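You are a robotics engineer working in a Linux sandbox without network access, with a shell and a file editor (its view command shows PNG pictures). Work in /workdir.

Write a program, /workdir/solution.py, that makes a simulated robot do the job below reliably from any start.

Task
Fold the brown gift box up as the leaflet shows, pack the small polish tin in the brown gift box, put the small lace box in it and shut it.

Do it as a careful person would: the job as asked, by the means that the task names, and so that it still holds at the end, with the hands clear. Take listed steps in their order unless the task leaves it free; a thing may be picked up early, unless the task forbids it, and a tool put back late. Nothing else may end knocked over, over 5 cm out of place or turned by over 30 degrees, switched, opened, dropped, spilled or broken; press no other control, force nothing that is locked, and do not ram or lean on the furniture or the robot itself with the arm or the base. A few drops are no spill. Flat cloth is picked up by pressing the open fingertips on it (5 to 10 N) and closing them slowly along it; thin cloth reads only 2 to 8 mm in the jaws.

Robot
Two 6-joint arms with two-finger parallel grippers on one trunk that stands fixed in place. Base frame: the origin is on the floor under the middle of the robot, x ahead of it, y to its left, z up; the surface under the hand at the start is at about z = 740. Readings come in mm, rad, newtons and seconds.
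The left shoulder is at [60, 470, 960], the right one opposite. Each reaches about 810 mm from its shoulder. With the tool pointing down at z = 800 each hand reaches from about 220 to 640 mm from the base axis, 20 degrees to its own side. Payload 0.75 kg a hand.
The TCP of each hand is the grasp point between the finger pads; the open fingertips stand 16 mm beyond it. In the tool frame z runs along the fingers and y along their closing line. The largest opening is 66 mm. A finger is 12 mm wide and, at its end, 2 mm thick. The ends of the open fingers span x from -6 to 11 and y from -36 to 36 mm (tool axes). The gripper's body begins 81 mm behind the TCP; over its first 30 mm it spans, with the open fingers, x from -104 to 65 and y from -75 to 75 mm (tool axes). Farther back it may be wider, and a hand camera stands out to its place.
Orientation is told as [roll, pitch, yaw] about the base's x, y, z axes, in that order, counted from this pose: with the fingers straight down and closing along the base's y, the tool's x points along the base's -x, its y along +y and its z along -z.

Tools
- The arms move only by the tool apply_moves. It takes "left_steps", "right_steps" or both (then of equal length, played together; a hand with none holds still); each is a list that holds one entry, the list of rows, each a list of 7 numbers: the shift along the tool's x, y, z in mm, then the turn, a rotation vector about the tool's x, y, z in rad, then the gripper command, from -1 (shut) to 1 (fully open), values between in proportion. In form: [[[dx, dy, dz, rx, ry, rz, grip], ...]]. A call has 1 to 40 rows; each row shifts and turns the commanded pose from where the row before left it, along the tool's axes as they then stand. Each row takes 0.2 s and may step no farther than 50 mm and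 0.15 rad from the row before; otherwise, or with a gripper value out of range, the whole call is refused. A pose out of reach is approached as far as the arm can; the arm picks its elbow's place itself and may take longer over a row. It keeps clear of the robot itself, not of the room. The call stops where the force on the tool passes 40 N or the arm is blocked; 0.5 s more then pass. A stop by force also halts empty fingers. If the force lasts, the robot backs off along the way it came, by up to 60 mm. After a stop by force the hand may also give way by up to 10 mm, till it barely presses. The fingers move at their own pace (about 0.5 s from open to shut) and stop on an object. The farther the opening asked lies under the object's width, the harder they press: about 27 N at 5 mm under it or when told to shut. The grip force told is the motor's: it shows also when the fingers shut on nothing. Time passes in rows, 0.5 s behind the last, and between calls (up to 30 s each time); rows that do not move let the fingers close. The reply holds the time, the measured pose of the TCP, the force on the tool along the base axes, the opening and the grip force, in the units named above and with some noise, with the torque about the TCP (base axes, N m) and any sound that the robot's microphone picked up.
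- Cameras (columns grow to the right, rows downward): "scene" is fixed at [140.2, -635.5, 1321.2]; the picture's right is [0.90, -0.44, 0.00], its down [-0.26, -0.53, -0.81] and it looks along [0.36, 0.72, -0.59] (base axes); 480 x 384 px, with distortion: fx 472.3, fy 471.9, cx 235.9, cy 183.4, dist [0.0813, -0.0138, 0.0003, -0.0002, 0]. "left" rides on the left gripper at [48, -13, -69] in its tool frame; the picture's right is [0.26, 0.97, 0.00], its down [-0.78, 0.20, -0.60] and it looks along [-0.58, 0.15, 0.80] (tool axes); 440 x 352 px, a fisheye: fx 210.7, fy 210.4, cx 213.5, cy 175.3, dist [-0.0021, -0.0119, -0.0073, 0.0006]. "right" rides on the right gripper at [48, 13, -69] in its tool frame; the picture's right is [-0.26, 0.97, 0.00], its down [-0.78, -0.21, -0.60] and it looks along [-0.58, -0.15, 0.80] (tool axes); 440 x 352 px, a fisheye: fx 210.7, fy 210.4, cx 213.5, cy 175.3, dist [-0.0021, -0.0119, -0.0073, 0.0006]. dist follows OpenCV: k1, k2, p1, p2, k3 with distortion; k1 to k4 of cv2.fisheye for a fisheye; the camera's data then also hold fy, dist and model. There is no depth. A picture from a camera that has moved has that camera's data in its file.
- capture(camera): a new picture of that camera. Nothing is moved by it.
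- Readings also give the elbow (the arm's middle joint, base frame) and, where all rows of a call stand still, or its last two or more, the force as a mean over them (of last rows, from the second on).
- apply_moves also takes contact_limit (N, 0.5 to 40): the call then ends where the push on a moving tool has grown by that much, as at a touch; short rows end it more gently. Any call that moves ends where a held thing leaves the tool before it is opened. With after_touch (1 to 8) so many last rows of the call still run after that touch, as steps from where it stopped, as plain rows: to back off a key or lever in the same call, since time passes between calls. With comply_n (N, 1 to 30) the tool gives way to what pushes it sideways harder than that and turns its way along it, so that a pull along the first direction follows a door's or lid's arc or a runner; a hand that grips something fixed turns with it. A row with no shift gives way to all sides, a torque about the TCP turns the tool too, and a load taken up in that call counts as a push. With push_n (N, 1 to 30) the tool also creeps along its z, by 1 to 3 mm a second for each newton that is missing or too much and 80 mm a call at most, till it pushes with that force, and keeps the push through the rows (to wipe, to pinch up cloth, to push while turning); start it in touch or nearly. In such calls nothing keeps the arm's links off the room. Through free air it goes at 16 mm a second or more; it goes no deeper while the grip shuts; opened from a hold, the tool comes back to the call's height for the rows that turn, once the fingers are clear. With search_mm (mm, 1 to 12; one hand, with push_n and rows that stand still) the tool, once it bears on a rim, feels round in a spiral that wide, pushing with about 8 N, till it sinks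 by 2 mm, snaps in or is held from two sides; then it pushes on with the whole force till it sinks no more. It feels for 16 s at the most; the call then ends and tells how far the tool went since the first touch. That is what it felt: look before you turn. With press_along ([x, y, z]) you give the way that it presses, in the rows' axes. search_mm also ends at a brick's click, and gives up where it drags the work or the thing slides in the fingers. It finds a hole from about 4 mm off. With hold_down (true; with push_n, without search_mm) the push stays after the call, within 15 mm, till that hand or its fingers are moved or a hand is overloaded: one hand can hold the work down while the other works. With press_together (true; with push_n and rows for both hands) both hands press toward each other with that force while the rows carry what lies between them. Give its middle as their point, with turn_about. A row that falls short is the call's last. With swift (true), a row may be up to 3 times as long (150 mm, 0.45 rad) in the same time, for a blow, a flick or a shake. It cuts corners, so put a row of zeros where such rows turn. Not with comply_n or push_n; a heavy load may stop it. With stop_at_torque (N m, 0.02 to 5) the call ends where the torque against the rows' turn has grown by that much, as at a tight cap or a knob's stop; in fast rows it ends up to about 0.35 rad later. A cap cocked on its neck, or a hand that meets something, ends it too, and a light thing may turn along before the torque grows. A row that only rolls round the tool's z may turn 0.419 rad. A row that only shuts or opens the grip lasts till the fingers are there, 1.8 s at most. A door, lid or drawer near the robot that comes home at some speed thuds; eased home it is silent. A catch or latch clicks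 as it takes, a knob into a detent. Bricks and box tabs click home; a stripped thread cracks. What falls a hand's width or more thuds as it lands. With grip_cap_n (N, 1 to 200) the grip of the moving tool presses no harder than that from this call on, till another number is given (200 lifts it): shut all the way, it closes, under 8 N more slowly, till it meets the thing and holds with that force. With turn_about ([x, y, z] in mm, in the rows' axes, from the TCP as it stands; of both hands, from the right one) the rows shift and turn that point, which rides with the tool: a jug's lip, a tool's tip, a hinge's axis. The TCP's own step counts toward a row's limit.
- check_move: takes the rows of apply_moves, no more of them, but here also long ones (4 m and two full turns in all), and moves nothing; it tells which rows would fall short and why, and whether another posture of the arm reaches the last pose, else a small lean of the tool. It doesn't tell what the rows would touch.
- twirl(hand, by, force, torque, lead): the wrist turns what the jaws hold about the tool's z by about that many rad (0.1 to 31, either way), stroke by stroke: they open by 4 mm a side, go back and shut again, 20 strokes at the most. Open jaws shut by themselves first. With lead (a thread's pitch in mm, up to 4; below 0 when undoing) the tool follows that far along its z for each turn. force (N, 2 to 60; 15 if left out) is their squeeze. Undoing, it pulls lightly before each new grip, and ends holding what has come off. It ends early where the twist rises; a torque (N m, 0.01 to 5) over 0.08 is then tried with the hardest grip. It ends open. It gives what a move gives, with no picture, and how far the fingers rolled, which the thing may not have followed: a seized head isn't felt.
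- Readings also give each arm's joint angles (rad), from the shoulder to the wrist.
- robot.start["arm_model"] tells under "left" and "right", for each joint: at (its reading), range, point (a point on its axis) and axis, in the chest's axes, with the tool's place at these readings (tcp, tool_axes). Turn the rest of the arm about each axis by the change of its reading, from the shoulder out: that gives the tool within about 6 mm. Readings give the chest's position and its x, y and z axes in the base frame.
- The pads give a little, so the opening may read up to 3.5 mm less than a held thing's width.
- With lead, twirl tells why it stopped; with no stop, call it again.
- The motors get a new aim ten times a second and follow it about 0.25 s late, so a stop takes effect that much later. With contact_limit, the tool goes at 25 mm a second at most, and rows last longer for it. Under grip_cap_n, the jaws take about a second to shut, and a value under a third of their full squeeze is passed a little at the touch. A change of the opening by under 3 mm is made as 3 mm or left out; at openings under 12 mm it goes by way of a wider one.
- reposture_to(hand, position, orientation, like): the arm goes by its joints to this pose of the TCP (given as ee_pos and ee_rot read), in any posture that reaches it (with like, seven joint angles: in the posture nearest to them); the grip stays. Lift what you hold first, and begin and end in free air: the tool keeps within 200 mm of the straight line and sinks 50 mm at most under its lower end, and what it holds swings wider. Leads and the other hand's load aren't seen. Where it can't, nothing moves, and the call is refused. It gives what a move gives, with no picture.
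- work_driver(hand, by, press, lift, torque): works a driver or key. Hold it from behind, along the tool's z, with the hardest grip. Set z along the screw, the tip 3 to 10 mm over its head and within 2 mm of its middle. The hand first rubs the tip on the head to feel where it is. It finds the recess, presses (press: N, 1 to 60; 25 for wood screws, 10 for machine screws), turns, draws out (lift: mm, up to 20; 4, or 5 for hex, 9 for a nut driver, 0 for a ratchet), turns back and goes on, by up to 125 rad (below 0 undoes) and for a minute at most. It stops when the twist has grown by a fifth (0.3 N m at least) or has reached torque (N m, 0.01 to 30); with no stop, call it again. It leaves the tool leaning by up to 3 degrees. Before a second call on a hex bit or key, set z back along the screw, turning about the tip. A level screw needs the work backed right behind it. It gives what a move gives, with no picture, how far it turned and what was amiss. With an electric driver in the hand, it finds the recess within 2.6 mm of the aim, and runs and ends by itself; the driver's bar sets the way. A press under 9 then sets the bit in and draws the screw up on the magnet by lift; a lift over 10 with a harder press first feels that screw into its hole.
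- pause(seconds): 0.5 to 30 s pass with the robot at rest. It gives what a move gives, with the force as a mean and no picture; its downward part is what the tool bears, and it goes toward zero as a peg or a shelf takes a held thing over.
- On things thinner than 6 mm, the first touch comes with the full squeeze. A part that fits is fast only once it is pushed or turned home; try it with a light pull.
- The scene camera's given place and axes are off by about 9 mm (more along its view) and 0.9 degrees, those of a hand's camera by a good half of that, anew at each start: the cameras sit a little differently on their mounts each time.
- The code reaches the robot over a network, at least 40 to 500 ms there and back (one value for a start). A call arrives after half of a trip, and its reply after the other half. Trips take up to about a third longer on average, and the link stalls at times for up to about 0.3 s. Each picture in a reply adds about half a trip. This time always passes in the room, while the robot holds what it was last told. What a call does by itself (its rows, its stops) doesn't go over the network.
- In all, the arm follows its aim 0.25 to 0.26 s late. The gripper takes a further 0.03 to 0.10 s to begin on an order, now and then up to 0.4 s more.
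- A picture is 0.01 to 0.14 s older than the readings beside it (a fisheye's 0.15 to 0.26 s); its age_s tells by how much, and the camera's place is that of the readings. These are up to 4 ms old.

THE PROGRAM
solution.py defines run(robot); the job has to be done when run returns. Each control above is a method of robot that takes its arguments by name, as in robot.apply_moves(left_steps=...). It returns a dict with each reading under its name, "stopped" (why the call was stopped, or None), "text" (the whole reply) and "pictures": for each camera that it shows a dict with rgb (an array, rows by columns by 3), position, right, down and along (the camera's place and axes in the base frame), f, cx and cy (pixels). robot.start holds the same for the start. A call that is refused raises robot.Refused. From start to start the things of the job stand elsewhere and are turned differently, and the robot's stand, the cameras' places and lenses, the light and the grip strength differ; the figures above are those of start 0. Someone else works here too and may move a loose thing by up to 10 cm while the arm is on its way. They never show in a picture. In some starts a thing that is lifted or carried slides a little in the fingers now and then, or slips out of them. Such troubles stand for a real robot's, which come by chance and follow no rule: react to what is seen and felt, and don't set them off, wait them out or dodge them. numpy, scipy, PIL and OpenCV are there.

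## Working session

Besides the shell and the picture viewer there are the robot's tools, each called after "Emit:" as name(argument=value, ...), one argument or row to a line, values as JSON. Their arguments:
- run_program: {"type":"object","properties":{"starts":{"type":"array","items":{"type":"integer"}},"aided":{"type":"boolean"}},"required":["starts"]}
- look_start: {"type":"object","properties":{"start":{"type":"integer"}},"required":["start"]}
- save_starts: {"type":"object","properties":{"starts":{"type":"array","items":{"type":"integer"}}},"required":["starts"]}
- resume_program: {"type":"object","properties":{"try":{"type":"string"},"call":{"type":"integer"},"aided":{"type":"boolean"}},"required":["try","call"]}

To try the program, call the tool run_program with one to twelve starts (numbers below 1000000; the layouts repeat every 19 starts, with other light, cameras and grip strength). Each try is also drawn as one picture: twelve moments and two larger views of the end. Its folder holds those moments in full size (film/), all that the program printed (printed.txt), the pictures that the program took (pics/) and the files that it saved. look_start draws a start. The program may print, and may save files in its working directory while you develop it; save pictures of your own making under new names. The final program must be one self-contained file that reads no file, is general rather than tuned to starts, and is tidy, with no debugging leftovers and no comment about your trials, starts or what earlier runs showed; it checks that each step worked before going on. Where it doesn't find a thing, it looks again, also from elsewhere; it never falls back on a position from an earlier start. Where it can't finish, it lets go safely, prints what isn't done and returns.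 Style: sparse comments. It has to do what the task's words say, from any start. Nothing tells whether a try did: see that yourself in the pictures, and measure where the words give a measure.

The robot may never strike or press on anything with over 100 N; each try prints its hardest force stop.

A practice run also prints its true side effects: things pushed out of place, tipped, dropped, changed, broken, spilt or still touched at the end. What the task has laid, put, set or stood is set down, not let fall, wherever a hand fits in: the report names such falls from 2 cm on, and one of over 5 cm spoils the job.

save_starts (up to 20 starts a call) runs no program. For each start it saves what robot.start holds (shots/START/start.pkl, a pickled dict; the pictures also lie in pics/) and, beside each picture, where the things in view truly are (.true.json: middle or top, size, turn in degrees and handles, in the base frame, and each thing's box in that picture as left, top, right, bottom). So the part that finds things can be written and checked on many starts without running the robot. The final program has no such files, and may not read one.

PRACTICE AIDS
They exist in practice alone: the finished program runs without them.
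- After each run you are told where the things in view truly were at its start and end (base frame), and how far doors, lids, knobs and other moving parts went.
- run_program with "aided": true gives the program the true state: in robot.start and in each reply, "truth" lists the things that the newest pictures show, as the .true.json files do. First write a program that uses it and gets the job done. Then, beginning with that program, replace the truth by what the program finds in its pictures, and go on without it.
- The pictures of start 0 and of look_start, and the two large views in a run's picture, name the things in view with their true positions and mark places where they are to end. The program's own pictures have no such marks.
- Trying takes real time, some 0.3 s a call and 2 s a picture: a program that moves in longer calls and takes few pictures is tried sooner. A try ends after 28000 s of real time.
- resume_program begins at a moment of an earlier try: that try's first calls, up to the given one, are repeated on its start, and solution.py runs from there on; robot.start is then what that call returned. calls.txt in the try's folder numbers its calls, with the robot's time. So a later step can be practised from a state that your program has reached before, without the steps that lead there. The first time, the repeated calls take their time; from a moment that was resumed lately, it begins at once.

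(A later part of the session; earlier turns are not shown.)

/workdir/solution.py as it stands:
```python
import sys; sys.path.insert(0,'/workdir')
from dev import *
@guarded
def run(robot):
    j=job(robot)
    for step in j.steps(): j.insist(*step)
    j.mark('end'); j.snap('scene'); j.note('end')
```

```bash
cd /workdir && cat src/f_pack.py src/g_job.py
```

```text
# The width that the jaws take, their squeeze, and the distance of its place from the box's middle.
WARES = {'tin': (54, 12, -40), 'lace box': (42, 6, 36)}
GRIP_HEIGHT, CARRY_HEIGHT = 5, 70


def lifted(p):
    return p * [1, 1, 0] + (TABLE + CARRY_HEIGHT) * UP


class Packer(Folder):
    def packed(self, name):
        """Whether the thing lies on the box's floor, clear of where the lid's wings and flap go."""
        place, S = self.things[name]
        rim = SHAPES[name][0] @ S.T
        local = (place + np.r_[rim, -rim] - self.box.at([0, 8, 0])) @ self.box.axes()
        return (abs(local[:, :2]) < (77, 48)).all()

    def berths(self, name):
        """Places in the box for a thing: x, y and the tool's spin in the box's frame, and a liking."""
        x = WARES[name][2]
        taken = [self.box.axes()[:, 0] @ (self.things[k][0] - self.box.at([0, 0, 0])) for k in self.things if k != name and self.packed(k)]
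        c = grid([-abs(x) * np.sign(taken[0])] if taken else (x, -x), [3], (0, 180))
        return np.c_[c, (c[:, 0] != x) * .3]

    def lay_bys(self, name):
        """Free places on the table, well away from where the arms work together, in the same form."""
        c = grid(range(-400, 401, 10), range(-400, 521, 10), range(0, 180, 30))
        places = self.box.at(c * [1, 1, 0])
        reach = np.min([norm((places - arm.shoulder)[:, :2], axis=1) for arm in self.arm.values()], 0)
        away = norm(places - onto_table(self.rims, MIDDLE, 70), axis=1)
        c, places, reach, away = (a[(abs(reach - 440) < 250) & (away > 230) & (inside(self.rims, places) > 20)] for a in (c, places, reach, away))
        rim = np.einsum('nij,kj->nki', turn(2, rad(c[:, 2] + self.box['yaw'])), SHAPES[name][0][::2])
        rim = places[:, None] + np.concatenate([rim, -rim], 1)
        room = np.minimum(distance_to(self.box.blocks() + self.fixtures(name), rim), inside(self.rims, rim) + 8).min(1)
        liking = 6 * np.exp(-room / 15) + np.maximum(0, 450 - away) / 40 + np.maximum(0, reach - 450) / 60
        order = [i for i in np.argsort(liking) if room[i] > 8]
        best = np.array(order)[np.sort(np.unique(c[order] // (40, 40, 60), axis=0, return_index=True)[1])[:40]]
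        return np.r_[np.c_[c[best], liking[best]], np.c_[c[best] + (0, 0, 180), liking[best]]]

    def berth(self, x, y, spin, tilt):
        """The tips' place and the tool's axes for setting a thing down."""
        return self.grounded(self.box.at(np.stack([x, y, 0 * x], -1))) + GRIP_HEIGHT * UP, self.box.axes() @ aim(spin, tilt)

    def plan_carry(self, hand, name, berths):
        """The jaws come from above; in the box they close along its short side."""
        place, S = self.things[name]
        c = grid(range(0, 360, 20 if name == 'tin' else 180), range(-48, 49, 8), range(len(berths)))
        spin, tilt, (x, y, last, liking) = c[:, 0], c[:, 1], berths[c[:, 2].astype(int)].T
        start, grips = np.tile(place + GRIP_HEIGHT * UP, (len(c), 1)), S @ aim(spin, tilt)
        end, drops = self.berth(x, y, last, tilt)
        half = S @ aim(spin + deg(wrap(rad(last + self.box['yaw'] - spin) - np.arctan2(S[1, 0], S[0, 0]))) / 2, tilt)
        ways = np.stack([hover(start, grips), start, lifted(start), lifted((start + end) / 2), lifted(end), end, hover(end, drops) + 10 * UP], 1)
        Rs = np.stack([grips] * 3 + [half] + [drops] * 3, 1)
        twist = abs(np.diff(self.arm[hand].solve(ways, Rs)[0][:, 2:5:2, 5]))[:, 0]
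        liking = liking + abs(tilt) / 4 + np.where(twist < 2.7, twist / 2, np.inf)
        i, cost = self.choose(hand, ways, Rs, [WIDE] * 2 + [WARES[name][0] + 6] * 5, liking, self.box.blocks(['base']), without=name)
        return dict(name=name, start=start[i], R=grips[i], berths=berths, berth=(x[i], y[i], last[i], tilt[i]), cost=cost)

    def spot(self, hand, name, near, reach):
        """Where one picture from close above shows the thing."""
        place, S, (score,) = find_thing([self.view(hand)], name, near, reach, self.box.blocks(['base']), self.rims)
        self.note('spot', name, place, round(score, 2))  # dev
        if score < .6:
            self.things[name] = near, S
            raise Trouble(f'the {name} is not where it was')
        self.things[name] = self.grounded(place), S

    def holds(self, hand, name):
        return -5 < self.arm[hand].opening - WARES[name][0] < 3

    def set_down(self, hand, name, p):
        self.move({hand: to(p + 12 * UP)}, 6)
        self.move({hand: to(p - UP)}, 2, rest=2)
        self.note('set down', self.arm[hand].opening)  # dev
        self.grip(hand, WARES[name][0] + 8, 4, grip_cap_n=200)
        self.move({hand: [to(p + 50 * UP), to(hover(p, self.arm[hand].goal()[1]) + 10 * UP, None, WIDE)]}, 8, rest=2)

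    def carry(self, hand, plan):
        name, arm = plan['name'], self.arm[hand]
        for _ in range(4):
            place, R = self.things[name][0], plan['R']
            self.travel(hand, hover(plan['start'], R), R, WIDE, self.box.blocks(), rest=2)
            self.spot(hand, name, place, 119)
            plan = self.plan_carry(hand, name, plan['berths'])
            if norm(self.things[name][0] - place) < 15 and norm(to_vec(plan['R'].T @ R)) < .5:
                break
        else:
            raise Trouble(f'the {name} does not stay put')
        start, R = plan['start'], plan['R']
        self.move({hand: to(start + 28 * UP, R)}, 12, exact=True)
        self.move({hand: to(start)}, 4, rest=1)
        self.grip(hand, 0, 8, grip_cap_n=WARES[name][1])
        self.note('gripped', arm.opening)  # dev
        if not self.holds(hand, name):
            raise Trouble(f'the {name} is not in the jaws')
        try:
            end, turned = self.berth(*plan['berth'])
            self.move({hand: [to(lifted(start)), to(lifted(end), turned)]}, 10, rest=2)
            self.glance(*HANDS)
            end, turned = self.berth(*plan['berth'])
            self.move({hand: to(lifted(end), turned)}, 10, exact=True)
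            if not self.holds(hand, name):
                raise Trouble(f'the {name} has slipped')
            self.set_down(hand, name, end)
        except Trouble:
            self.pause(1)
            if self.holds(hand, name):
                self.move({hand: [to(lifted(arm.goal()[0])), to(lifted(start), R)]}, 8)
                self.set_down(hand, name, start)
            else:
                self.things[name] = self.grounded(arm.tip()[0]), np.eye(3)
            raise
        self.spot(hand, name, self.grounded(end), 35)


# Places (x, y, yaw) of the box where the two arms have most room for each stage.
FOR_SIDES, FOR_FRONT, FOR_FLAP, FOR_LID = (425, -20, 135), (420, 20, 197), (400, 90, 195), (415, 60, 145)
LIFT_PLACES, PUSH_LENGTHS = (0, 25, -25, 45, -45), (25, 50, 75, 100, 130, 160, 200)
EASY = 2.3


def pose_of(box):
    return np.array([box['x'], box['y'], box['yaw']])


def moved(box, pose):
    return box.but(dict(zip(('x', 'y', 'yaw'), pose)))


def apart(a, b):
    """How far two poses of the box are from each other; a degree counts as 2.5 mm."""
    d = np.subtract(a, b)
    return np.hypot(norm(d[..., :2], axis=-1), 2.5 * deg(wrap(rad(d[..., 2]))))


class Job(Packer):
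    def __init__(self, robot):
        super().__init__(robot)
        self.place, self.random = None, np.random.default_rng(0)

    def room_for(self, box):
        """How far the box, standing there, keeps from other things, and how safely its weight is on the table."""
        Rs, ts = stacked(box)
        points = np.einsum('nij,nj->ni', Rs[OWNER[::3]], SPOT[::3]) + ts[OWNER[::3]]
        support = inside(self.rims, box.at([(0, 0, 0), (0, LID_CREASE, 0)])) - (56, 6)
        return np.r_[distance_to(self.fixtures(), points).min(), support]

    def route_to(self, pose):
        """Of many bowed ways to slide the box to a pose, the straightest that touches nothing."""
        here, least = pose_of(self.box), np.minimum(10, self.room_for(self.box) - 2)
        span = np.r_[(pose - here)[:2], deg(wrap(rad(pose[2] - here[2])))]
        t = np.linspace(0, 1, max(9, int(apart(pose, here) / 25)))[:, None]
        bows = np.r_[[(0, 0, 0)], self.random.normal(size=(150, 3)) * (50, 50, 15)]
        for bow in bows[np.argsort(apart(bows, 0))]:
            route = [moved(self.box, p) for p in here + t * span + 4 * t * (1 - t) * bow]
            if all((self.room_for(box) >= least).all() for box in route[1:]):
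                return route
        raise Blocked('no clear way for the box')

    def plan_leg(self, pose):
        """The longest part of the way to a pose that one grip can do."""
        route = self.route_to(pose)
        for count in range(len(route), 3, -2):
            with contextlib.suppress(Blocked):
                hand, plan = self.cheapest(self.plan_shift, [route[:count]])
                return hand, plan, {**plan['bends'], **dict(zip(('x', 'y', 'yaw'), pose_of(route[count - 1])))}
        raise Blocked('nowhere to grip the box')

    def plan_at(self, box, planner, options):
        here, self.box = self.box, box
        try:
            return self.cheapest(planner, *options)
        finally:
            self.box = here

    def best_place(self, place, planner, options, inertia):
        """Weighs the ease of a step against the way there: first about the usual place, then all over the table.

        Gives the pose, and the first leg toward it unless the box had best stay."""
        here = pose_of(self.box)

        def offers(poses):
            poses = onto_table(self.rims, poses, 72)
            return list(zip((np.minimum(apart(poses, place), 150) + apart(poses, here) / 8) / 30, map(tuple, poses)))

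        queue = offers(np.r_[place + grid(range(-20, 81, 10), range(-90, 61, 15), range(-24, 25, 6)),
                             self.random.uniform((280, -300, 0), (620, 300, 360), (2500, 3))])
        queue.append(((min(apart(here, place), 150) - inertia) / 30, None))
        best, least, tried = None, np.inf, np.empty((0, 3))
        while queue:
            queue.sort(key=lambda offer: -offer[0])
            price, pose = queue.pop()
            if price + EASY >= least:
                break
            with contextlib.suppress(Blocked):
                box = moved(self.box, pose or here)
                if pose:
                    far = max(norm(box.at([0, 0, 0]) - arm.shoulder) for arm in self.arm.values()) > 860
                    if far or (apart(tried, pose) < 18).any() or self.room_for(box).min() < 14:
                        continue
                    tried = np.r_[tried, [pose]]
                total = price + max(self.plan_at(box, planner, options)[1]['cost'], EASY)
                if total < least:
                    best, least = (pose, pose and self.plan_leg(np.array(pose))), total
                if total < least + 1:
                    queue += offers(pose_of(box) + grid((-20, 0, 20), (-20, 0, 20), (-8, 0, 8)))
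        self.note('search', len(tried), best and best[0] and np.round(best[0]), round(least, 1))  # dev
        if best is None:
            raise Blocked('there is no place on the table where the arms could do it')
        return best

    def bring(self, place, planner, options, anew):
        """Slides the box to where a step can be done well, and plans the step there."""
        for _ in range(5):
            place, leg = self.best_place(place, planner, options, 25 if anew else 45)
            if not leg:
                break
            self.note('shift', leg[0], np.round([leg[2][k] for k in ('x', 'y', 'yaw')]), round(leg[1]['cost'], 1))  # dev
            self.act(self.shift, *leg)
            anew = False
        return self.cheapest(planner, *options)

    def ease_of_start(self, box):
        """What it costs to raise the lid of the flat blank there and take hold of it."""
        with contextlib.suppress(Blocked):
            raised = box.but({'lid': 16})
            return self.plan_at(box, self.plan_lift, [LIFT_PLACES])[1]['cost'] + self.plan_at(raised, self.plan_shift, [[[raised]]])[1]['cost']
        return 30 + apart(pose_of(box), FOR_SIDES) / 20

    def plan_nudge(self, hand, azimuth, distance, more):
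        """A push, priced by how good a start it leads to, with so many more pushes after it."""
        plan = self.plan_push(hand, azimuth, distance)
        there = self.box.but(plan['after'])
        if (self.room_for(there) < np.minimum(self.room_for(self.box), 14) - 2).any():
            raise Blocked('no room for the blank')
        ease = self.ease_of_start(there)
        if more and ease > 5:
            with contextlib.suppress(Blocked):
                ease = min(ease, self.plan_at(there, self.plan_nudge, [PUSHED_EDGES, PUSH_LENGTHS, [more - 1]])[1]['cost'])
        return {**plan, 'cost': ease + .5 + plan['cost'] / 3 + distance / 200}

    def nudge(self):
        """Pushes the flat blank to where the hands can get at its lid."""
        for _ in range(4):
            ease = self.ease_of_start(self.box)
            self.note('ease', round(ease, 1))  # dev
            if ease < 6:
                return
            with contextlib.suppress(Blocked):
                hand, plan = self.cheapest(self.plan_nudge, PUSHED_EDGES, PUSH_LENGTHS, [1])
                if plan['cost'] < ease:
                    self.note('push', hand, np.round(list(plan['after'].values())), round(plan['cost'], 1))  # dev
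                    self.act(self.push, hand, plan, plan['after'])
                    continue
            return

    def act(self, action, hand, plan, after):
        """Does an action and looks at the outcome; after holds what it ought to change."""
        before, smooth = self.box, True
        try:
            action(hand, plan)
        except Trouble as why:
            print(f'{action.__name__}: {why}')
            self.note('TROUBLE', str(why)[:110])  # dev
            self.retreat(hand, plan.get('wedged'))
            smooth = False
        self.box = self.box.but({**{k: before[k] for k in ('z', 'rock', *CREASES)}, **after})
        self.home(hand, OTHER[hand])
        others = [before] * bool(after) + [before.but(plan['sprung'])] if 'sprung' in plan else [before] * bool(after)
        self.look({k: (-70 if 'ear' in k else 0, 130) for k in after if k in CREASES}, others)
        return smooth

    def step(self, done, planner, action, after, place=None, options=(), attempts=4):
        """Plans and acts till the pictures show that it is done."""
        for attempt in range(attempts):
            if done(self.box):
                return
            if place:
                hand, plan = self.bring(place, planner, options, attempt > 0 or place != self.place)
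                self.place = place
            else:
                hand, plan = self.cheapest(planner, *options)
            self.note('do', action.__name__, hand, round(plan['cost'], 1))  # dev
            self.act(action, hand, plan, after)
        if not done(self.box):
            raise Trouble('it did not take')

    def start_lid(self):
        if self.box['lid'] < 12:
            self.nudge()
        self.step(lambda box: box['lid'] > 12, self.plan_lift, self.lift_lid, {'lid': 16}, None, [LIFT_PLACES])

    def fold(self, name, place, top, dwell, least, after):
        self.step(lambda box: box[name] > least, lambda hand: self.plan_crease(hand, name, top, dwell), self.crease, after, place)

    def side(self, which):
        self.fold(which + ' side', FOR_SIDES, 165, 28, 84, {which + ' side': 91, which + ' front ear': -25, which + ' back ear': -25})

    def ear(self, name, place):
        side = PANELS[name][0]
        self.step(lambda box: box[name] > 78, self.plan_ear, self.fold_ear, {name: 90, side: self.box[side]}, place, [[name]])

    def front(self):
        self.fold('front wall', FOR_FRONT, 92, 2, 33, {'front wall': 44, 'wall top': 8, 'inner wall': 3})

    def double_wall(self):
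        self.step(lambda box: box['front wall'] > 80 and box['wall top'] + box['inner wall'] > 165,
                  self.plan_roll, self.roll, ROLLED, FOR_FRONT, [(40, -40)])

    def wing(self, which, place):
        self.fold(which + ' lid wing', place, 160, 14, 80, {which + ' lid wing': 98})

    def flap(self):
        self.fold('lid flap', FOR_FLAP, 130, 0, 45, {'lid flap': 56})

    def back(self):
        self.step(lambda box: box['back wall'] > 27, self.plan_back, self.raise_back, {'back wall': 37, 'lid': 12}, FOR_LID, [(1, -1)])

    def pack(self, name):
        def plan_both(_):
            return dict(cost=max(self.cheapest(self.plan_carry, [k], [self.berths(k)])[1]['cost'] for k in WARES))

        if not any(map(self.packed, self.things)):
            with contextlib.suppress(Blocked):
                self.bring(pose_of(self.box), plan_both, (), False)
        if not self.packed(name):
            self.transfer(name, self.berths, self.packed)

    def close(self):
        def slope(box):
            return box['back wall'] + box['lid']

        self.things.clear()
        after = {'back wall': 88, 'lid': 92, 'lid flap': 86}
        for _ in range(2):
            self.step(lambda box: slope(box) > 150, self.plan_shut, self.shut, after, FOR_LID)
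            self.step(lambda box: not 150 < slope(box) < 176, self.plan_latch, self.latch, after)
            if slope(self.box) > 150:
                return
        raise Trouble('the lid does not stay shut')

    def transfer(self, name, berths, there):
        """Carries a thing to one of its berths; one that got away is looked for and taken again."""
        for _ in range(6):
            try:
                hand, plan = self.cheapest(self.plan_carry, [name], [berths(name)])
            except Blocked:
                if there(name):
                    return
                raise
            self.note(name, hand, round(plan['cost'], 1), np.round(plan['berth']))  # dev
            if self.act(self.carry, hand, plan, {}) and there(name):
                return
            self.locate(name, self.things[name][0])
            if there(name):
                return
        raise Trouble(f'the {name} cannot be brought to its place')

    def clear_space(self):
        """Puts aside a thing that lies where the arms work together, or at the very end of their reach."""
        for name in WARES:
            place = self.things[name][0]
            reach = min(norm((place - arm.shoulder)[:2]) for arm in self.arm.values())
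            if norm(place - onto_table(self.rims, MIDDLE, 70)) < 200 or reach > 620:
                with contextlib.suppress(Blocked):
                    self.transfer(name, self.lay_bys, lambda name: norm(self.things[name][0] - place) > 110)

    def steps(self):
        return [('finding the things', self.get_bearings),
                ('making room', self.clear_space),
                ('raising the lid', self.start_lid),
                ('folding up the left side', self.side, 'left'),
                ('folding up the right side', self.side, 'right'),
                ('making more room', self.clear_space),
                ('folding in the right front ear', self.ear, 'right front ear', FOR_SIDES),
                ('folding in the left back ear', self.ear, 'left back ear', FOR_SIDES),
                ('folding in the left front ear', self.ear, 'left front ear', FOR_FRONT),
                ('folding in the right back ear', self.ear, 'right back ear', FOR_FRONT),
                ('folding up the front wall', self.front),
                ('rolling the inner wall over', self.double_wall),
                ('folding the right lid wing', self.wing, 'right', FOR_FLAP),
                ('folding the lid flap', self.flap),
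                ('folding the left lid wing', self.wing, 'left', FOR_LID),
                ('raising the back wall', self.back),
                ('packing the tin', self.pack, 'tin'),
                ('packing the lace box', self.pack, 'lace box'),
                ('shutting the box', self.close)]

    def insist(self, what, step, *details):
        """A step that fails is begun once more, after the hands have drawn back and looked again."""
        self.mark(what)  # dev
        try:
            step(*details)
        except (Trouble, self.robot.Refused) as why:
            print(f'{what}: {why}; once more')
            self.note('INSIST', str(why)[:110])  # dev
            self.retreat('left')
            if step != self.get_bearings:
                self.home(*HANDS)
                self.look()
            step(*details)


def run(robot):
    job = Job(robot)
    steps = job.steps()
    try:
        while steps:
            job.insist(*steps[0])
            del steps[0]
        print('The box is folded, packed and shut.')
    except Exception as why:
        print(f'Stopped: {why}. Not done:', ', '.join(step[0] for step in steps))
            job.retreat('left')
```

```bash
cd /workdir && sed -n 168,305p src/e_fold.py
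```

```text
        outside = middle(reach + 9, angles[0])
        ways = np.stack([hover(outside, Rs), outside + 15 * UP, outside] + [middle(reach - .5, t) for t in angles]
                        + [middle(reach + 30, angles[-1])], 1)
        liking = abs(c[:, 1] - 12) / 60 + abs(c[:, 2]) / 15 + abs(c[:, 4]) / 100
        i, cost = self.choose(hand, ways, Rs, WIDE, liking, [])
        blocks = self.box.but({'lid': 60}).blocks(['back wall', 'base'])
        swept = self.arm[hand].balls(ways[i, 2:], Rs[i], WIDE)
        spots = [(place + x, y) for x in (0, 25, -25) for y in (88, 45, 0)]
        *hold, more = self.plan_press(OTHER[hand], spots, blocks, swept, order=.2)
        pushes = [-7 * axes @ [0, np.cos(t), np.sin(t)] for t in angles]
        return dict(R=Rs[i], way=ways[i], pushes=pushes, hold=hold, cost=cost + more)

    def lift_lid(self, hand, plan):
        """Bends the lid's crease till it keeps an angle: that makes the lid a handle and a lever."""
        other, pushes = OTHER[hand], plan['pushes']
        self.press(other, *plan['hold'], 18)
        self.travel(hand, plan['way'][0], plan['R'], WIDE, self.box.blocks(), rest=2)
        way = plan['way'] + self.drift(hand, PANELS['lid flap'][1])
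        self.move({hand: to(way[1])}, exact=True)
        self.move({hand: to(way[2] - UP, force=-6 * UP)}, 3, rest=2)
        # The card is thin, so the height is taken from where the tip has met the table.
        sunk = self.arm[hand].tip()[0][2] - way[2][2]
        self.note('table', round(sunk, 1))  # dev
        way = way + np.clip(sunk - .5, -5, 5) * UP
        self.move({hand: [to(way[2], force=-3 * UP), to(way[3], force=pushes[0] - 3 * UP)]}, 3, rest=1)
        self.note('touch', (self.box.axes().T @ (self.arm[hand].tip()[0] - way[3])).round(1))  # dev
        self.move({hand: [to(p, force=push) for p, push in zip(way[4:], pushes[1:])]}, 7)
        self.note('top')  # dev
        self.move({hand: [to(force=np.zeros(3)), to(way[-1])]}, 10)
        self.rise(other)

    def plan_push(self, hand, azimuth, distance):
        """Both fingertips bear on a straight edge of the flat blank, either side of its weight, and slide it along."""
        axes = self.box.axes() @ turn(2, rad(azimuth))
        c = grid(range(-40, 41, 10), (0, 180), (WIDE, 44), (0, -10, 10))
        Rs = axes @ aim(0, c[:, 0], 0, c[:, 1])
        p = self.box.at([*PUSHED_EDGES[azimuth], 0]) + np.c_[-5 + 0 * c[:, 3], c[:, 3], 5 * abs(Rs[:, 2, 0])] @ axes.T
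        ahead = axes[:, 0]
        ways = np.stack([hover(p - 12 * ahead, Rs), p - 12 * ahead + 15 * UP, p - 12 * ahead, p + distance / 2 * ahead,
                         p + distance * ahead, hover(p + (distance - 8) * ahead, Rs)], 1)
        liking = abs(c[:, 0]) / 30 + (WIDE - c[:, 2]) / 30 + abs(c[:, 3]) / 20
        i, cost = self.choose(hand, ways, Rs, c[:, 2:3], liking, [], jump=1)
        x, y, _ = self.box.at([0, 0, 0]) + distance * ahead
        return dict(way=ways[i], R=Rs[i], width=c[i, 2], ahead=ahead, after={'x': x, 'y': y}, cost=cost)

    def push(self, hand, plan):
        way, ahead = plan['way'], plan['ahead']
        self.travel(hand, way[0], plan['R'], plan['width'], self.box.blocks())
        self.move({hand: to(way[1])}, exact=True)
        self.move({hand: to(way[2] - UP, force=-6 * UP)}, 3, rest=2)
        self.note('down')  # dev
        self.move({hand: to(way[4] - UP, force=-4 * UP + 1.5 * ahead)}, 6, rest=2)
        self.note('pushed')  # dev
        self.move({hand: to(way[4] - 8 * ahead, force=np.zeros(3))}, 4)
        self.rise(hand)

    def handles(self):
        """Where the blank can be gripped: panel, tool axes, liking, the way in and the lift."""
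        found = []
        if self.box['lid flap'] < 40:
            c, Rs, _ = self.scoops('lid flap', (36, 44, 52), (0, 25, -25, 45, -45))
            out = self.box.axes()[:, 1]
            p = self.box.on('lid flap', np.c_[c[:, 4], c[:, 4] * 0 + 260, c[:, 4] * 0])
            liking = 1 + abs(c[:, 1] - 46) / 15 + abs(c[:, 2]) / 40 + abs(c[:, 4]) / 100
            found.append(('lid', Rs, liking, [p + 70 * UP + 14 * out, p + 25 * UP + 14 * out, p], 25 * UP - 12 * out))
        for name in ('left side', 'right side', 'front wall'):
            if self.box[name] > 65 and (name != 'front wall' or self.box['inner wall'] > 80):
                axes, origin = self.crease_frame(name)
                c, Rs, _ = self.scoops(name, (0, 10, -10), (0, 22, -22))
                off = -3.3 if name == 'front wall' else 28 / np.tan(rad(self.box[name]))
                p = origin + np.c_[c[:, 4], c[:, 4] * 0 + off, c[:, 4] * 0 + 28] @ axes.T
                liking = abs(c[:, 1]) / 10 + abs(c[:, 2]) / 40 + abs(c[:, 4]) / 60
                found.append((name, Rs, liking, [p + 70 * UP, p + 32 * UP, p], 3 * UP))
        return found

    def plan_shift(self, hand, route):
        """A grip and a way that slide the box through these places."""
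        start, plans = self.box.at([0, 0, 0]), []
        for name, Rs, liking, way, lift in self.handles():
            stages = [(self.box, p) for p in way] + [(box, way[-1] + lift) for box in route] + [(route[-1], p) for p in way[::-1]]
            spins = [box.axes() @ self.box.axes().T for box, _ in stages]
            ways = np.stack([(p - start) @ S.T + box.at([0, 0, 0]) for (box, p), S in zip(stages, spins)], 1)
            Rs = np.stack([S @ Rs for S in spins], 1)
            own = self.box.blocks(family(name) + ['base'] if name == 'lid' else [name, 'wall top', 'inner wall'])
            liking = liking + np.where(clearance(self.arm[hand].balls(way[-1], Rs[:, 0], 36.), own) > 0, 0, np.inf)
            with contextlib.suppress(Blocked):
                i, cost = self.choose(hand, ways, Rs, 36., liking, [], jump=.7)
                widths = [40] * 3 + [0] * (len(route) + 1) + [36] * 2
                plans.append(dict(way=[to(*w) for w in zip(ways[i], Rs[i], widths)], bends={'lid flap': 10} if name == 'lid' else {}, cost=cost))
        if not plans:
            raise Blocked('nowhere to grip the box')
        return min(plans, key=lambda plan: plan['cost'])

    def shift(self, hand, plan):
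        """Takes a raised panel by its faces and slides the box to a new place."""
        way = plan['way']
        swept = self.arm[hand].balls(*(np.array([w[k] for w in way]) for k in range(2)), 36.)
        if clearance(swept, [], self.balls_of(OTHER[hand]), 99).min() < 15:
            self.stand_by(OTHER[hand], self.box.blocks())
        self.travel(hand, *way[0][:3], self.box.blocks())
        self.move({hand: way[1:3]}, 10)
        self.move({hand: [to(width=0), way[3]]}, 5, rest=3)
        self.move({hand: way[4:-2] + [to(width=36)]}, 6, rest=1)
        self.move({hand: way[-2:]}, 8)

    def plan_ear(self, hand, name):
        """The jaws take the ear by its faces and twist it about its crease."""
        side, at = PANELS[name][:2]
        sx, sy = np.sign(at[:2])
        c = grid((0, -10, 10, -18, 18), (0, 180))
        grips = aim(90 * sy, -c[:, 0], 0, c[:, 1])
        angles = np.linspace(self.box[name], 155, 14)
        axes = self.box.axes() @ turn(1, rad(2 * sx)) @ turn(2, rad(angles) * sx * sy)
        way = self.box.at([sx * 86.6, sy * 63, 0]) + axes @ [0, sy * 35, 31]
        way, Rs = np.tile(np.r_[way[:1] + [90 * UP, 35 * UP], way], (len(c), 1, 1)), axes[np.r_[0, 0, :14]] @ grips[:, None]
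        widths = np.r_[30, 30, 30, 0 * angles[1:]]
        i, cost = self.choose(hand, way, Rs, widths, abs(c[:, 0]) / 20, self.box.blocks(family(side)), jump=1)
        swept = self.arm[hand].balls(way[i, ::2], Rs[i, ::2], widths[::2])
        spots = [(sx * x, -sy * y) for y in (45, 20, 92) for x in (30, 0, -35)]
        blocks = self.box.blocks(['base', 'back wall', 'front wall']) + self.swung(name, {name: 100})
        *hold, more = self.plan_press(OTHER[hand], spots, blocks, swept)
        return dict(way=[to(*w) for w in zip(way[i], Rs[i], widths)], angles=angles, hold=hold, cost=cost + more)

    def fold_ear(self, hand, plan):
        way = plan['way']
        self.press(OTHER[hand], *plan['hold'], force=8)
        self.travel(hand, *way[0][:3], self.box.blocks())
        self.move({hand: way[1:3]}, 10)
        self.grip(hand, 0)
        self.move({hand: way[3:]}, 10)
        self.note('top')  # dev
        self.pause(12)
        back = [w for w, t in zip(way[2:], plan['angles']) if t > 84][::-1]
        self.move({hand: back + [to(width=24)]}, 10, rest=2)
        self.rise(hand)
        self.rise(OTHER[hand])

    def plan_roll(self, hand, place):
```

```bash
cd /workdir && cat dev.py | head -150; cat mk.py; cut -c1-400 runs/065_start8/printed.txt | head -30; sed -n 105,125p runs/065_start8/calls.txt
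```

```text
"""harness: logging against truth, checkpoints"""
import sys,glob,pickle,os,time,traceback
from scipy.optimize import least_squares
SRC=''.join(open(f).read() for f in sorted(glob.glob('/workdir/src/*.py')))
open('/tmp/all.py','w').write(SRC); exec(compile(SRC,'/tmp/all.py','exec'))
np.set_printoptions(precision=1,suppress=True,linewidth=200)
DRY=bool(os.environ.get('DRY'))
def from_truth(t,box):
    t={x['name'][15:] or 'base':x for x in t if x['name'].startswith('brown gift box') and 'inside' not in x['name']}
    box=box.but({k:x['now'] for k,x in t.items() if 'now' in x})
    if 'base' in t: box=box.but({'x':t['base']['centre'][0],'y':t['base']['centre'][1],'yaw':t['base']['yaw']%360})
    keys=['x','y','yaw','z','rock','roll']+[k for k in CREASES if k not in t]; v0=np.array([box[k] for k in keys],float)
    def res(v):
        F=box.but(dict(zip(keys,v))).frames(); r=[(v-v0)[3:]*.003]
        for k,x in t.items():
            if k=='base': r.append(F[k][1]-x['centre'])
            else:
                R,o=F[PANELS[k][0]]; a=R@PANELS[k][2][:,0]; d=x['pivot']-(R@PANELS[k][1]+o); r.append(d if 'ear' in k else d-a*(a@d))
        return np.concatenate(r)
    s=least_squares(res,v0,loss='soft_l1',max_nfev=15); x=s.x.copy(); x[3:]=(x[3:]+150)%360-150; return box.but(dict(zip(keys,x)))
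def short(k): return ''.join(w[0] for w in k.split()) if ' ' in k else k
def show(box,old=None): return ' '.join(f'{short(k)}={v:.0f}' for k,v in box.v.items() if abs(v-(old[k] if old else 0))>(2 if old else 1.4))
def diff(a,b,t=3.5): return 'd(%.0f %.0f %.1f) '%(a['x']-b['x'],a['y']-b['y'],(a['yaw']-b['yaw']+180)%360-180)+' '.join(f'{short(k)}:{a[k]:.0f}/{b[k]:.0f}' for k in list(a.v)[3:] if abs(a[k]-b[k])>t)
FMAX=31
class Spy:
    def __init__(s,robot,n): s.r=robot; s.n=n; s.start=robot.start; s.last=robot.start; s.Refused=getattr(robot,'Refused',Exception); s.sounds=[]; s.truth=[]
    def __getattr__(s,k):
        def f(**kw):
            r=getattr(s.r,k)(**kw); s.n+=1; s.last=r
            s.sounds+=[f'F{h[0]}={norm(r[h+"_ft_force"]):.0f}@{s.n}' for h in HANDS if h+'_ft_force' in r and norm(r[h+'_ft_force'])>FMAX]
            s.truth=(s.truth if k=='capture' else [])+list(r.get('truth') or [])
            s.sounds+=[l[:250 if 'reach' in l else 60] for l in r['text'].split('\n') if not DRY and any(w in l for w in('sound','click','thud','heard','out of reach'))]
            return r
        return f
Top=[c for c in list(globals().values()) if isinstance(c,type) and issubclass(c,Mover)][-1]
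class Dev(Top):
    shown=None; verbose=False
    def note(s,*a,box=None):
        if DRY and a[0] in('held','top','over','down','pinched','rocked','level','seat','seated','table','touch','lid','free','half','tucked','out','front','gripped','set down','pushed'): return
        if a[0]=='search' and a[1]==0: return
        o=[]; ref=box or s.box
        for h,arm in s.arm.items():
            e=arm.tip()[0]-arm.goal()[0]
            if norm(e)>3.5 and ref and not box: o.append(h[0].upper()+'e'+str((ref.axes().T@e).round().astype(int)))
        t=s.robot.truth
        now=from_truth(t,ref) if ref and any('gift' in x['name'] for x in t) else None
        txt=''
        if now is not None: txt=show(now,s.shown); s.shown=now
        if box: txt=f'#{len(SHOTS)-1} '+(diff(box,now)+' | '+txt if now else show(box))
        if a[0] in('spot','locate'):
            for x in t[::-1]:
                if a[1] in x['name'] and 'goal' not in x['name']: txt=f"#{len(SHOTS)-1} true {np.array(x['centre'])} yaw {x.get('yaw')}"; break
        print(s.robot.n,*a,*o,'|',txt,*s.robot.sounds,file=LOG,flush=True); s.robot.sounds=[]
    def note_(s,*a,**k): pass
    def send(s,rows,**k):
        r=Top.send(s,rows,**k)
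        if s.verbose and not DRY:
            f=[x.name for x in traceback.extract_stack()[-4:-1]]
            s.note(' ',[x for x in f if x not in('move',)][-1],*[h[0].upper()+str((s.box.axes().T@(s.arm[h].tip()[0]-s.box.at([0,0,0]))).round().astype(int))+'w%.0f'%s.arm[h].opening for h in rows])
        if DRY:
            for h in rows:
                c=clearance(s.balls_of(h),s.fixtures()[:4],s.balls_of(OTHER[h]))
                if c<0: print(s.robot.n,'TIGHT',h,round(float(c)),round(float(clearance(s.balls_of(h),s.fixtures()[:4]))))
        return r
    def snap(s,c):
        if DRY: return
        r=s.robot.capture(camera=c); SHOTS.append(dict(cam=c,pic=r['pictures'][c],q={h:a.q.copy() for h,a in s.arm.items()},w={h:a.opening for h,a in s.arm.items()},truth=r.get('truth'),prior=s.box and s.box.v,n=s.robot.n,errors=dict(s.errors)))
        with open('shots.pkl','ab') as f: pickle.dump(SHOTS[-1],f)
        return r
    def view(s,c,picture=None):
        if picture is None: picture=s.robot.start['pictures'][c] if DRY else s.snap(c)['pictures'][c]
        return Top.view(s,c,picture)
    def mark(s,name):
        d={k:v for k,v in s.__dict__.items() if k!='robot'}
        MARKS[name]=pickle.dumps((d,s.robot.n)); pickle.dump(MARKS,open('marks.pkl','wb')); print(f'== {name} call {s.robot.n} t={s.robot.last.get("time_s",0):.0f} cpu={time.process_time():.0f}',file=LOG,flush=True)
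class DryDev(Dev):
    def get_bearings(s):
        from util import truth
        T=truth(s.robot.r.n); b=T['brown gift box']; s.box=Box(*b['centre'][:2],b['yaw']%360); s.margin=13
        for k,n in(('tin','small polish tin'),('lace box','small lace box')): s.things[k]=np.r_[T[n]['centre'][:2],TABLE],turn(2,rad(T[n].get('yaw') or 0))
        n=s.robot.r.n%19; e=308 if n in(1,11,6,8) else 258; Q=turn(2,rad(-45 if n in(8,16) else 0))
        s.rims=[(Q@[-1.,0,0],-e),(Q@[0,-1.,0],{8:225,16:179}.get(n,272))]
        near,S={8:(np.array([552,-515,740.]),turn(2,rad(-138))),16:(np.array([644,-384,740.]),turn(2,rad(-130)))}.get(n,(np.array([730+e-258,-6,740.]),turn(2,rad(-97))))
        y0={8:485,16:530}.get(n,440 if e==258 else 392)
        s.clutter=[block((e+95+85*k,y0-25,0),(e+145+85*k,y0+25,65),Q,(0,0,740)) for k in range(3)]+[block((e+60,y0+50,0),(e+330,y0+130,65),Q,(0,0,740))]
        s.leaflet=[block((-212,-98,0),(212,98,12),S,near),block((-212,0,0),(212,98,180),S,near),block((-212,0,0),(212,40,300),S@turn(0,-rad(27)),near-98*S[:,1])]
        for h in HANDS: s.anchor(h)
        s.home(*HANDS)
    def look(s,*a,**k): pass
    glance=locate=look
    def drift(s,*a): return 0*UP
    def spot(s,h,name,near,reach): R=s.arm[h].goal()[1]; s.things[name]=near,s.things[name][1] if reach>50 else turn(2,np.arctan2(-R[0,1],R[1,1]))
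SHOTS=[];MARKS={};LOG=None
def rundir(n,start=None): return sorted(glob.glob(f'/workdir/runs/{n:03d}_start{"*" if start is None else start}'))[0]
def log(*a): print(*a,file=LOG,flush=True)
def job(robot,run=None,mark=None,start=None):
    global LOG; LOG=sys.stdout if DRY else open('log.txt','w'); C=DryDev if DRY else Dev
    if run is None:
        j=C(Spy(robot,0))
        if not DRY: pickle.dump(robot.start,open('start.pkl','wb'))
    else:
        d,n=pickle.loads(pickle.load(open(rundir(run,start)+'/marks.pkl','rb'))[mark]); j=C.__new__(C); j.clicks=0; j.clutter=[]; j.random=np.random.default_rng(0); j.__dict__.update(d); j.robot=Spy(robot,n)
    if DRY: robot.job=j
    return j
def guarded(f):
    def run(robot):
        try: f(robot)
        except Exception: traceback.print_exc(limit=-4,file=LOG); LOG.flush()
    return run
"""python3 mk.py [run starts(comma list) 'mark' [nsteps [v]]] -> writes the dev solution.py"""
import sys,pickle,glob
H="import sys; sys.path.insert(0,'/workdir')\nfrom dev import *\n@guarded\ndef run(robot):\n"
E="    j.mark('end'); j.snap('scene'); j.note('end')\n"
if len(sys.argv)<2:
    open('solution.py','w').write(H+"    j=job(robot)\n    for step in j.steps(): j.insist(*step)\n"+E)
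else:
    RUN,key=int(sys.argv[1]),sys.argv[3]; import os; os.environ['DRY']='1'; from dev import *
    for start in map(int,sys.argv[2].split(',')):
        M=pickle.load(open(rundir(RUN,start)+'/marks.pkl','rb')); name=[k for k in M if key in k][0]
        print(name,'try',os.path.basename(rundir(RUN,start)),'call',pickle.loads(M[name])[1])
    k=[s[0] for s in Top.steps(Top.__new__(Top))].index(name); n=int(sys.argv[4]) if len(sys.argv)>4 else 99
    open('solution.py','w').write(H+f"    j=job(robot,{RUN},{name!r},robot.n if DRY else int(os.getcwd().split('start')[-1])); j.verbose={len(sys.argv)>5}\n    for step in j.steps()[{k}:{k+n}]: j.insist(*step)\n"+E)
carry: the tin is not where it was
push: stopped in row 6 (right hand): the force on the tool passed its limit at 40 N (the readings are from after the stop); the commanded pose is now the measured one
push: stopped in row 5 (right hand): the force on the tool passed its limit at 40 N (the readings are from after the stop); the commanded pose is now the measured one
push: stopped in row 6 (right hand): the force on the tool passed its limit at 40 N (the readings are from after the stop); the commanded pose is now the measured one
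push: stopped in row 9 (right hand): the force on the tool passed its limit at 40 N (the readings are from after the stop); the commanded pose is now the measured one
lift_lid: stopped in row 5 (right hand): the force on the tool passed its limit at 46 N (the readings are from after the stop); the commanded pose is now the measured one
lift_lid: stopped in row 5 (right hand): the force on the tool passed its limit at 43 N (the readings are from after the stop); the commanded pose is now the measured one
lift_lid: stopped in row 5 (right hand): the force on the tool passed its limit at 44 N (the readings are from after the stop); the commanded pose is now the measured one
lift_lid: stopped in row 5 (right hand): the force on the tool passed its limit at 41 N (the readings are from after the stop); the commanded pose is now the measured one
raising the lid: it did not take; once more
push: stopped in row 6 (right hand): the force on the tool passed its limit at 40 N (the readings are from after the stop); the commanded pose is now the measured one
push: stopped in row 6 (right hand): the force on the tool passed its limit at 40 N (the readings are from after the stop); the commanded pose is now the measured one
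push: stopped in row 6 (right hand): the force on the tool passed its limit at 40 N (the readings are from after the stop); the commanded pose is now the measured one
push: stopped in row 6 (right hand): the force on the tool passed its limit at 40 N (the readings are from after the stop); the commanded pose is now the measured one
lift_lid: stopped in row 5 (right hand): the force on the tool passed its limit at 50 N (the readings are from after the stop); the commanded pose is now the measured one
lift_lid: stopped in row 5 (right hand): the force on the tool passed its limit at 43 N (the readings are from after the stop); the commanded pose is now the measured one
lift_lid: stopped in row 6 (right hand): the force on the tool passed its limit at 40 N (the readings are from after the stop); the commanded pose is now the measured one
105 436.7 s apply_moves
106 437.1 s capture
107 444.0 s apply_moves
108 445.4 s apply_moves
109 445.9 s capture
110 446.5 s capture
111 464.9 s apply_moves
112 466.9 s apply_moves
113 468.1 s apply_moves
114 469.2 s apply_moves
115 471.8 s apply_moves
116 473.8 s apply_moves
117 475.6 s apply_moves
118 480.0 s apply_moves
119 481.7 s apply_moves
120 483.1 s apply_moves
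121 484.2 s reposture_to
122 485.4 s reposture_to
123 488.4 s apply_moves
124 490.3 s apply_moves
125 490.8 s capture
```

```bash
cd /workdir && cut -c1-200 runs/065_start16/log.txt | head -48; grep -n -A8 "packing the tin" runs/065_start1/log.txt | cut -c1-220; grep -A24 "packing the tin" runs/065_start1/log.txt | tail -15| cut -c1-220; grep -A14 "packing the lace" runs/065_start72/log.txt | cut -c1-220
```

```text
== finding the things call 0 t=0 cpu=1
38 calibrated 16 (array([-0.3,  0.2, -0.1,  1.7,  2. , -1.5]), array([ 0.4,  1.9, -3.4])) (array([ 0.7,  0.1, -0.3, -1.3,  3.1, -3.5]), array([ 1.2,  0.8, -0.3])) Le[ 1  4 -2] | x=446 y=-213 yaw=123
38 locate lace box [530.6  60.4 740. ] [0.87, 0.87, 0.92] Le[ 1  4 -2] | #15 true [533.  60. 749.] yaw -125.0
38 locate tin [444.6   8.4 740. ] [0.4, 0.75, 0.84] Le[ 1  4 -2] | #15 true [449.   9. 749.] yaw -134.0
38 scene [ 642. -383.  746.] [186, -254] 10 Le[ 1  4 -2] | 
== making room call 38 t=159 cpu=60
38 tin right 3.5 [-200.  230.   90.   -8.] Le[ 1  4 -2] | 
41 spot tin [443.6   8.4 740. ] 0.94 | #16 true [449.   9. 749.] yaw -134.0
44 gripped 53.0 Re[ 2  2 -4] | 
48 fit 2 () 0.85 505 208.0 | #18 d(-7 -3 -0.6)  | 
51 set down 53.0 | 
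54 spot tin [ 353.7 -507.2  740. ] 0.82 | #19 true [ 363. -507.  749.] yaw -162.0
58 fit 2 () 0.96 1420 706.0 | #21 d(-7 -2 -0.4)  | 
58 lace box right 12.4 [-350.  200.    0.   40.] Re[-6  0 -5] | 
61 spot lace box [524.6  56.4 740. ] 0.59 | #22 true [533.  60. 749.] yaw -125.0
61 TROUBLE the lace box is not where it was | 
71 fit 2 () 0.95 1446 710.0 | #24 d(-7 -2 -0.4)  | 
71 locate lace box [530.6  60.4 740. ] [0.0] | #24 true [533.  60. 749.] yaw -125.0
73 locate lace box [529.6  59.4 740. ] [0.94] | #25 true [533.  60. 749.] yaw -125.0
73 lace box right 12.2 [-350.  200.    0.   40.] | 
75 spot lace box [525.6  55.4 740. ] 0.39 | #26 true [533.  60. 749.] yaw -125.0
75 TROUBLE the lace box is not where it was | 
85 fit 2 () 0.96 1490 725.0 | #28 d(-8 -3 -0.5)  | 
85 locate lace box [529.6  59.4 740. ] [0.0] | #28 true [533.  60. 749.] yaw -125.0
87 locate lace box [529.6  59.4 740. ] [0.94] | #29 true [533.  60. 749.] yaw -125.0
87 lace box right 12.2 [-350.  200.    0.   40.] | 
89 spot lace box [525.6  55.4 740. ] 0.41 | #30 true [533.  60. 749.] yaw -125.0
89 TROUBLE the lace box is not where it was | 
99 fit 2 () 0.95 1465 708.0 | #32 d(-8 -3 -0.4)  | 
99 locate lace box [529.6  59.4 740. ] [0.0] Le[ 5  0 -2] | #32 true [533.  60. 749.] yaw -125.0
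101 locate lace box [529.6  59.4 740. ] [0.94] | #33 true [533.  60. 749.] yaw -125.0
101 lace box right 12.2 [-350.  200.    0.   40.] | 
103 spot lace box [524.6  55.4 740. ] 0.37 | #34 true [533.  60. 749.] yaw -125.0
103 TROUBLE the lace box is not where it was | 
113 fit 2 () 0.95 1473 706.0 | #36 d(-8 -3 -0.4)  | 
113 locate lace box [529.6  59.4 740. ] [0.0] Re[-3  2  0] | #36 true [533.  60. 749.] yaw -125.0
115 locate lace box [529.6  59.4 740. ] [0.94] Re[-3  3 -1] | #37 true [533.  60. 749.] yaw -125.0
115 lace box right 12.3 [-350.  200.  330.   40.] Re[-3  3 -1] | 
117 spot lace box [525.6  55.4 740. ] 0.46 | #38 true [533.  60. 749.] yaw -125.0
117 TROUBLE the lace box is not where it was | 
127 fit 2 () 0.94 1497 722.0 | #40 d(-7 -3 -0.4)  | 
127 locate lace box [529.6  59.4 740. ] [0.0] Le[-3 -1 -3] | #40 true [533.  60. 749.] yaw -125.0
129 locate lace box [529.6  59.4 740. ] [0.94] | #41 true [533.  60. 749.] yaw -125.0
129 lace box right 12.2 [-350.  200.    0.   40.] | 
131 spot lace box [524.6  55.4 740. ] 0.4 Le[-2 -2  2] | #42 true [533.  60. 749.] yaw -125.0
131 TROUBLE the lace box is not where it was Le[-2 -2  2] | 
141 fit 2 () 0.95 1485 732.0 | #44 d(-7 -3 -0.4)  | 
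141 locate lace box [529.6  59.4 740. ] [0.0] Le[ 2 -3 -2] | #44 true [533.  60. 749.] yaw -125.0
100:== packing the tin call 349 t=0 cpu=221
101-349 tin left 1.8 [ 40.   3. 180.   0.] Le[ 2 -3 -2] Re[ 0  1 -4] | 
102-351 spot tin [393.4 271.2 740. ] 0.9 Re[ 0  2 -4] | #60 true [387. 274. 749.] yaw -74.0
103-356 gripped 52.1 | 
104-358 TROUBLE stopped in row 9 (left hand): the held thing left the tool; the commanded pose is now the measured one | 
105-367 fit 2 () 0.74 3038 651.0 | #62 d(3 -1 -0.7) wt:102/88 llw:98/103 | 
106-367 locate tin [390.1 252.4 740. ] [0.0] Le[4 1 2] Re[ 2  3 -4] | #62 true [380. 263. 749.] yaw -70.0
107-369 locate tin [383.1 263.4 740. ] [0.9] Le[3 1 2] Re[ 2  2 -3] | #63 true [380. 263. 749.] yaw -70.0
108-369 tin left 1.7 [ 40.   3. 180.   0.] Le[3 1 2] Re[ 2  2 -3] | 
376 gripped 52.1 | 
379 fit 2 () 0.71 3397 603.0 | #66 d(4 -2 -0.4) wt:102/88 | llw=99
384 set down 52.1 Re[ 1  0 -4] | 
387 spot tin [372.8  86.6 742.8] 0.96 Le[-1 -1  6] Re[ 1  0 -4] | #67 true [368.  87. 752.] yaw -81.0
391 fit 2 () 0.74 3036 589.0 | #69 d(3 -1 -0.6) wt:102/88 rlw:104/100 llw:98/103 | llw=103
== packing the lace box call 391 t=0 cpu=225
391 lace box left 2.7 [-36.   3. 180.   0.] Le[1 1 4] Re[ 2  0 -4] | 
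393 spot lace box [596.4 239.2 740. ] 0.94 Re[ 2  0 -4] | #70 true [590. 243. 749.] yaw -89.0
398 gripped 41.2 Le[ 2 -1 -4] Re[ 1  0 -4] | 
401 fit 2 () 0.62 2694 412.0 | #72 d(3 -1 -0.4) wt:102/88 llw:98/103 | rs=90 rlw=104
406 set down 41.2 Re[ 1  0 -5] | 
409 spot lace box [436.4  48.4 742.8] 0.94 Re[ 1  1 -5] | #73 true [430.  52. 752.] yaw 151.0
413 fit 2 () 0.74 3016 611.0 | #75 d(3 -1 -0.7) wt:102/88 rlw:104/100 llw:98/103 | rlw=100
== shutting the box call 413 t=0 cpu=227
413 do shut right 1.9 Le[-1  3  5] Re[ 0  1 -5] | 
== packing the lace box call 414 t=0 cpu=281
414 lace box left 2.8 [-36.   3.   0.   0.] Le[4 0 0] | 
416 spot lace box [501.1 305.3 740. ] 0.94 | #85 true [497. 310. 749.] yaw -95.0
421 gripped 41.3 Le[ 1 -1 -4] | 
424 fit 2 () 0.63 4065 533.0 | #87 d(6 -0 -0.2) fw:96/89 iw:83/89 rfe:95/90 rbe:88/91 lfe:98/90 llw:110/103 | rbe=91 lbe=91
429 set down 41.3 Le[ 5 -3 -5] | llw=110
432 spot lace box [444.4  41.2 742.8] 0.49 Le[-1  1 13] | #88 true [439.  49. 752.] yaw 148.0
432 TROUBLE the lace box is not where it was Le[-1  1 13] | 
442 fit 2 () 0.73 3442 698.0 | #90 d(4 0 0.0) fw:94/89 iw:84/89 rs:94/90 rfe:95/90 rbe:88/91 llw:110/103 | lfe=98
442 locate lace box [446.4  37.2 742.8] [0.0] Le[0 2 3] | #90 true [439.  49. 752.] yaw 148.0
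444 locate lace box [443.4  40.2 742.8] [0.94] Le[-4  2  1] Re[ 1  4 -1] | #91 true [439.  49. 752.] yaw 148.0
== shutting the box call 444 t=0 cpu=284
444 do shut right 2.2 Le[-4  2  1] Re[ 1  4 -1] | 
452 half Le[-3  1  6] | x=416 y=66 bw=91 lid=55
458 tucked Le[  3   4 -10] | bw=87 lid=62 lf=121
```

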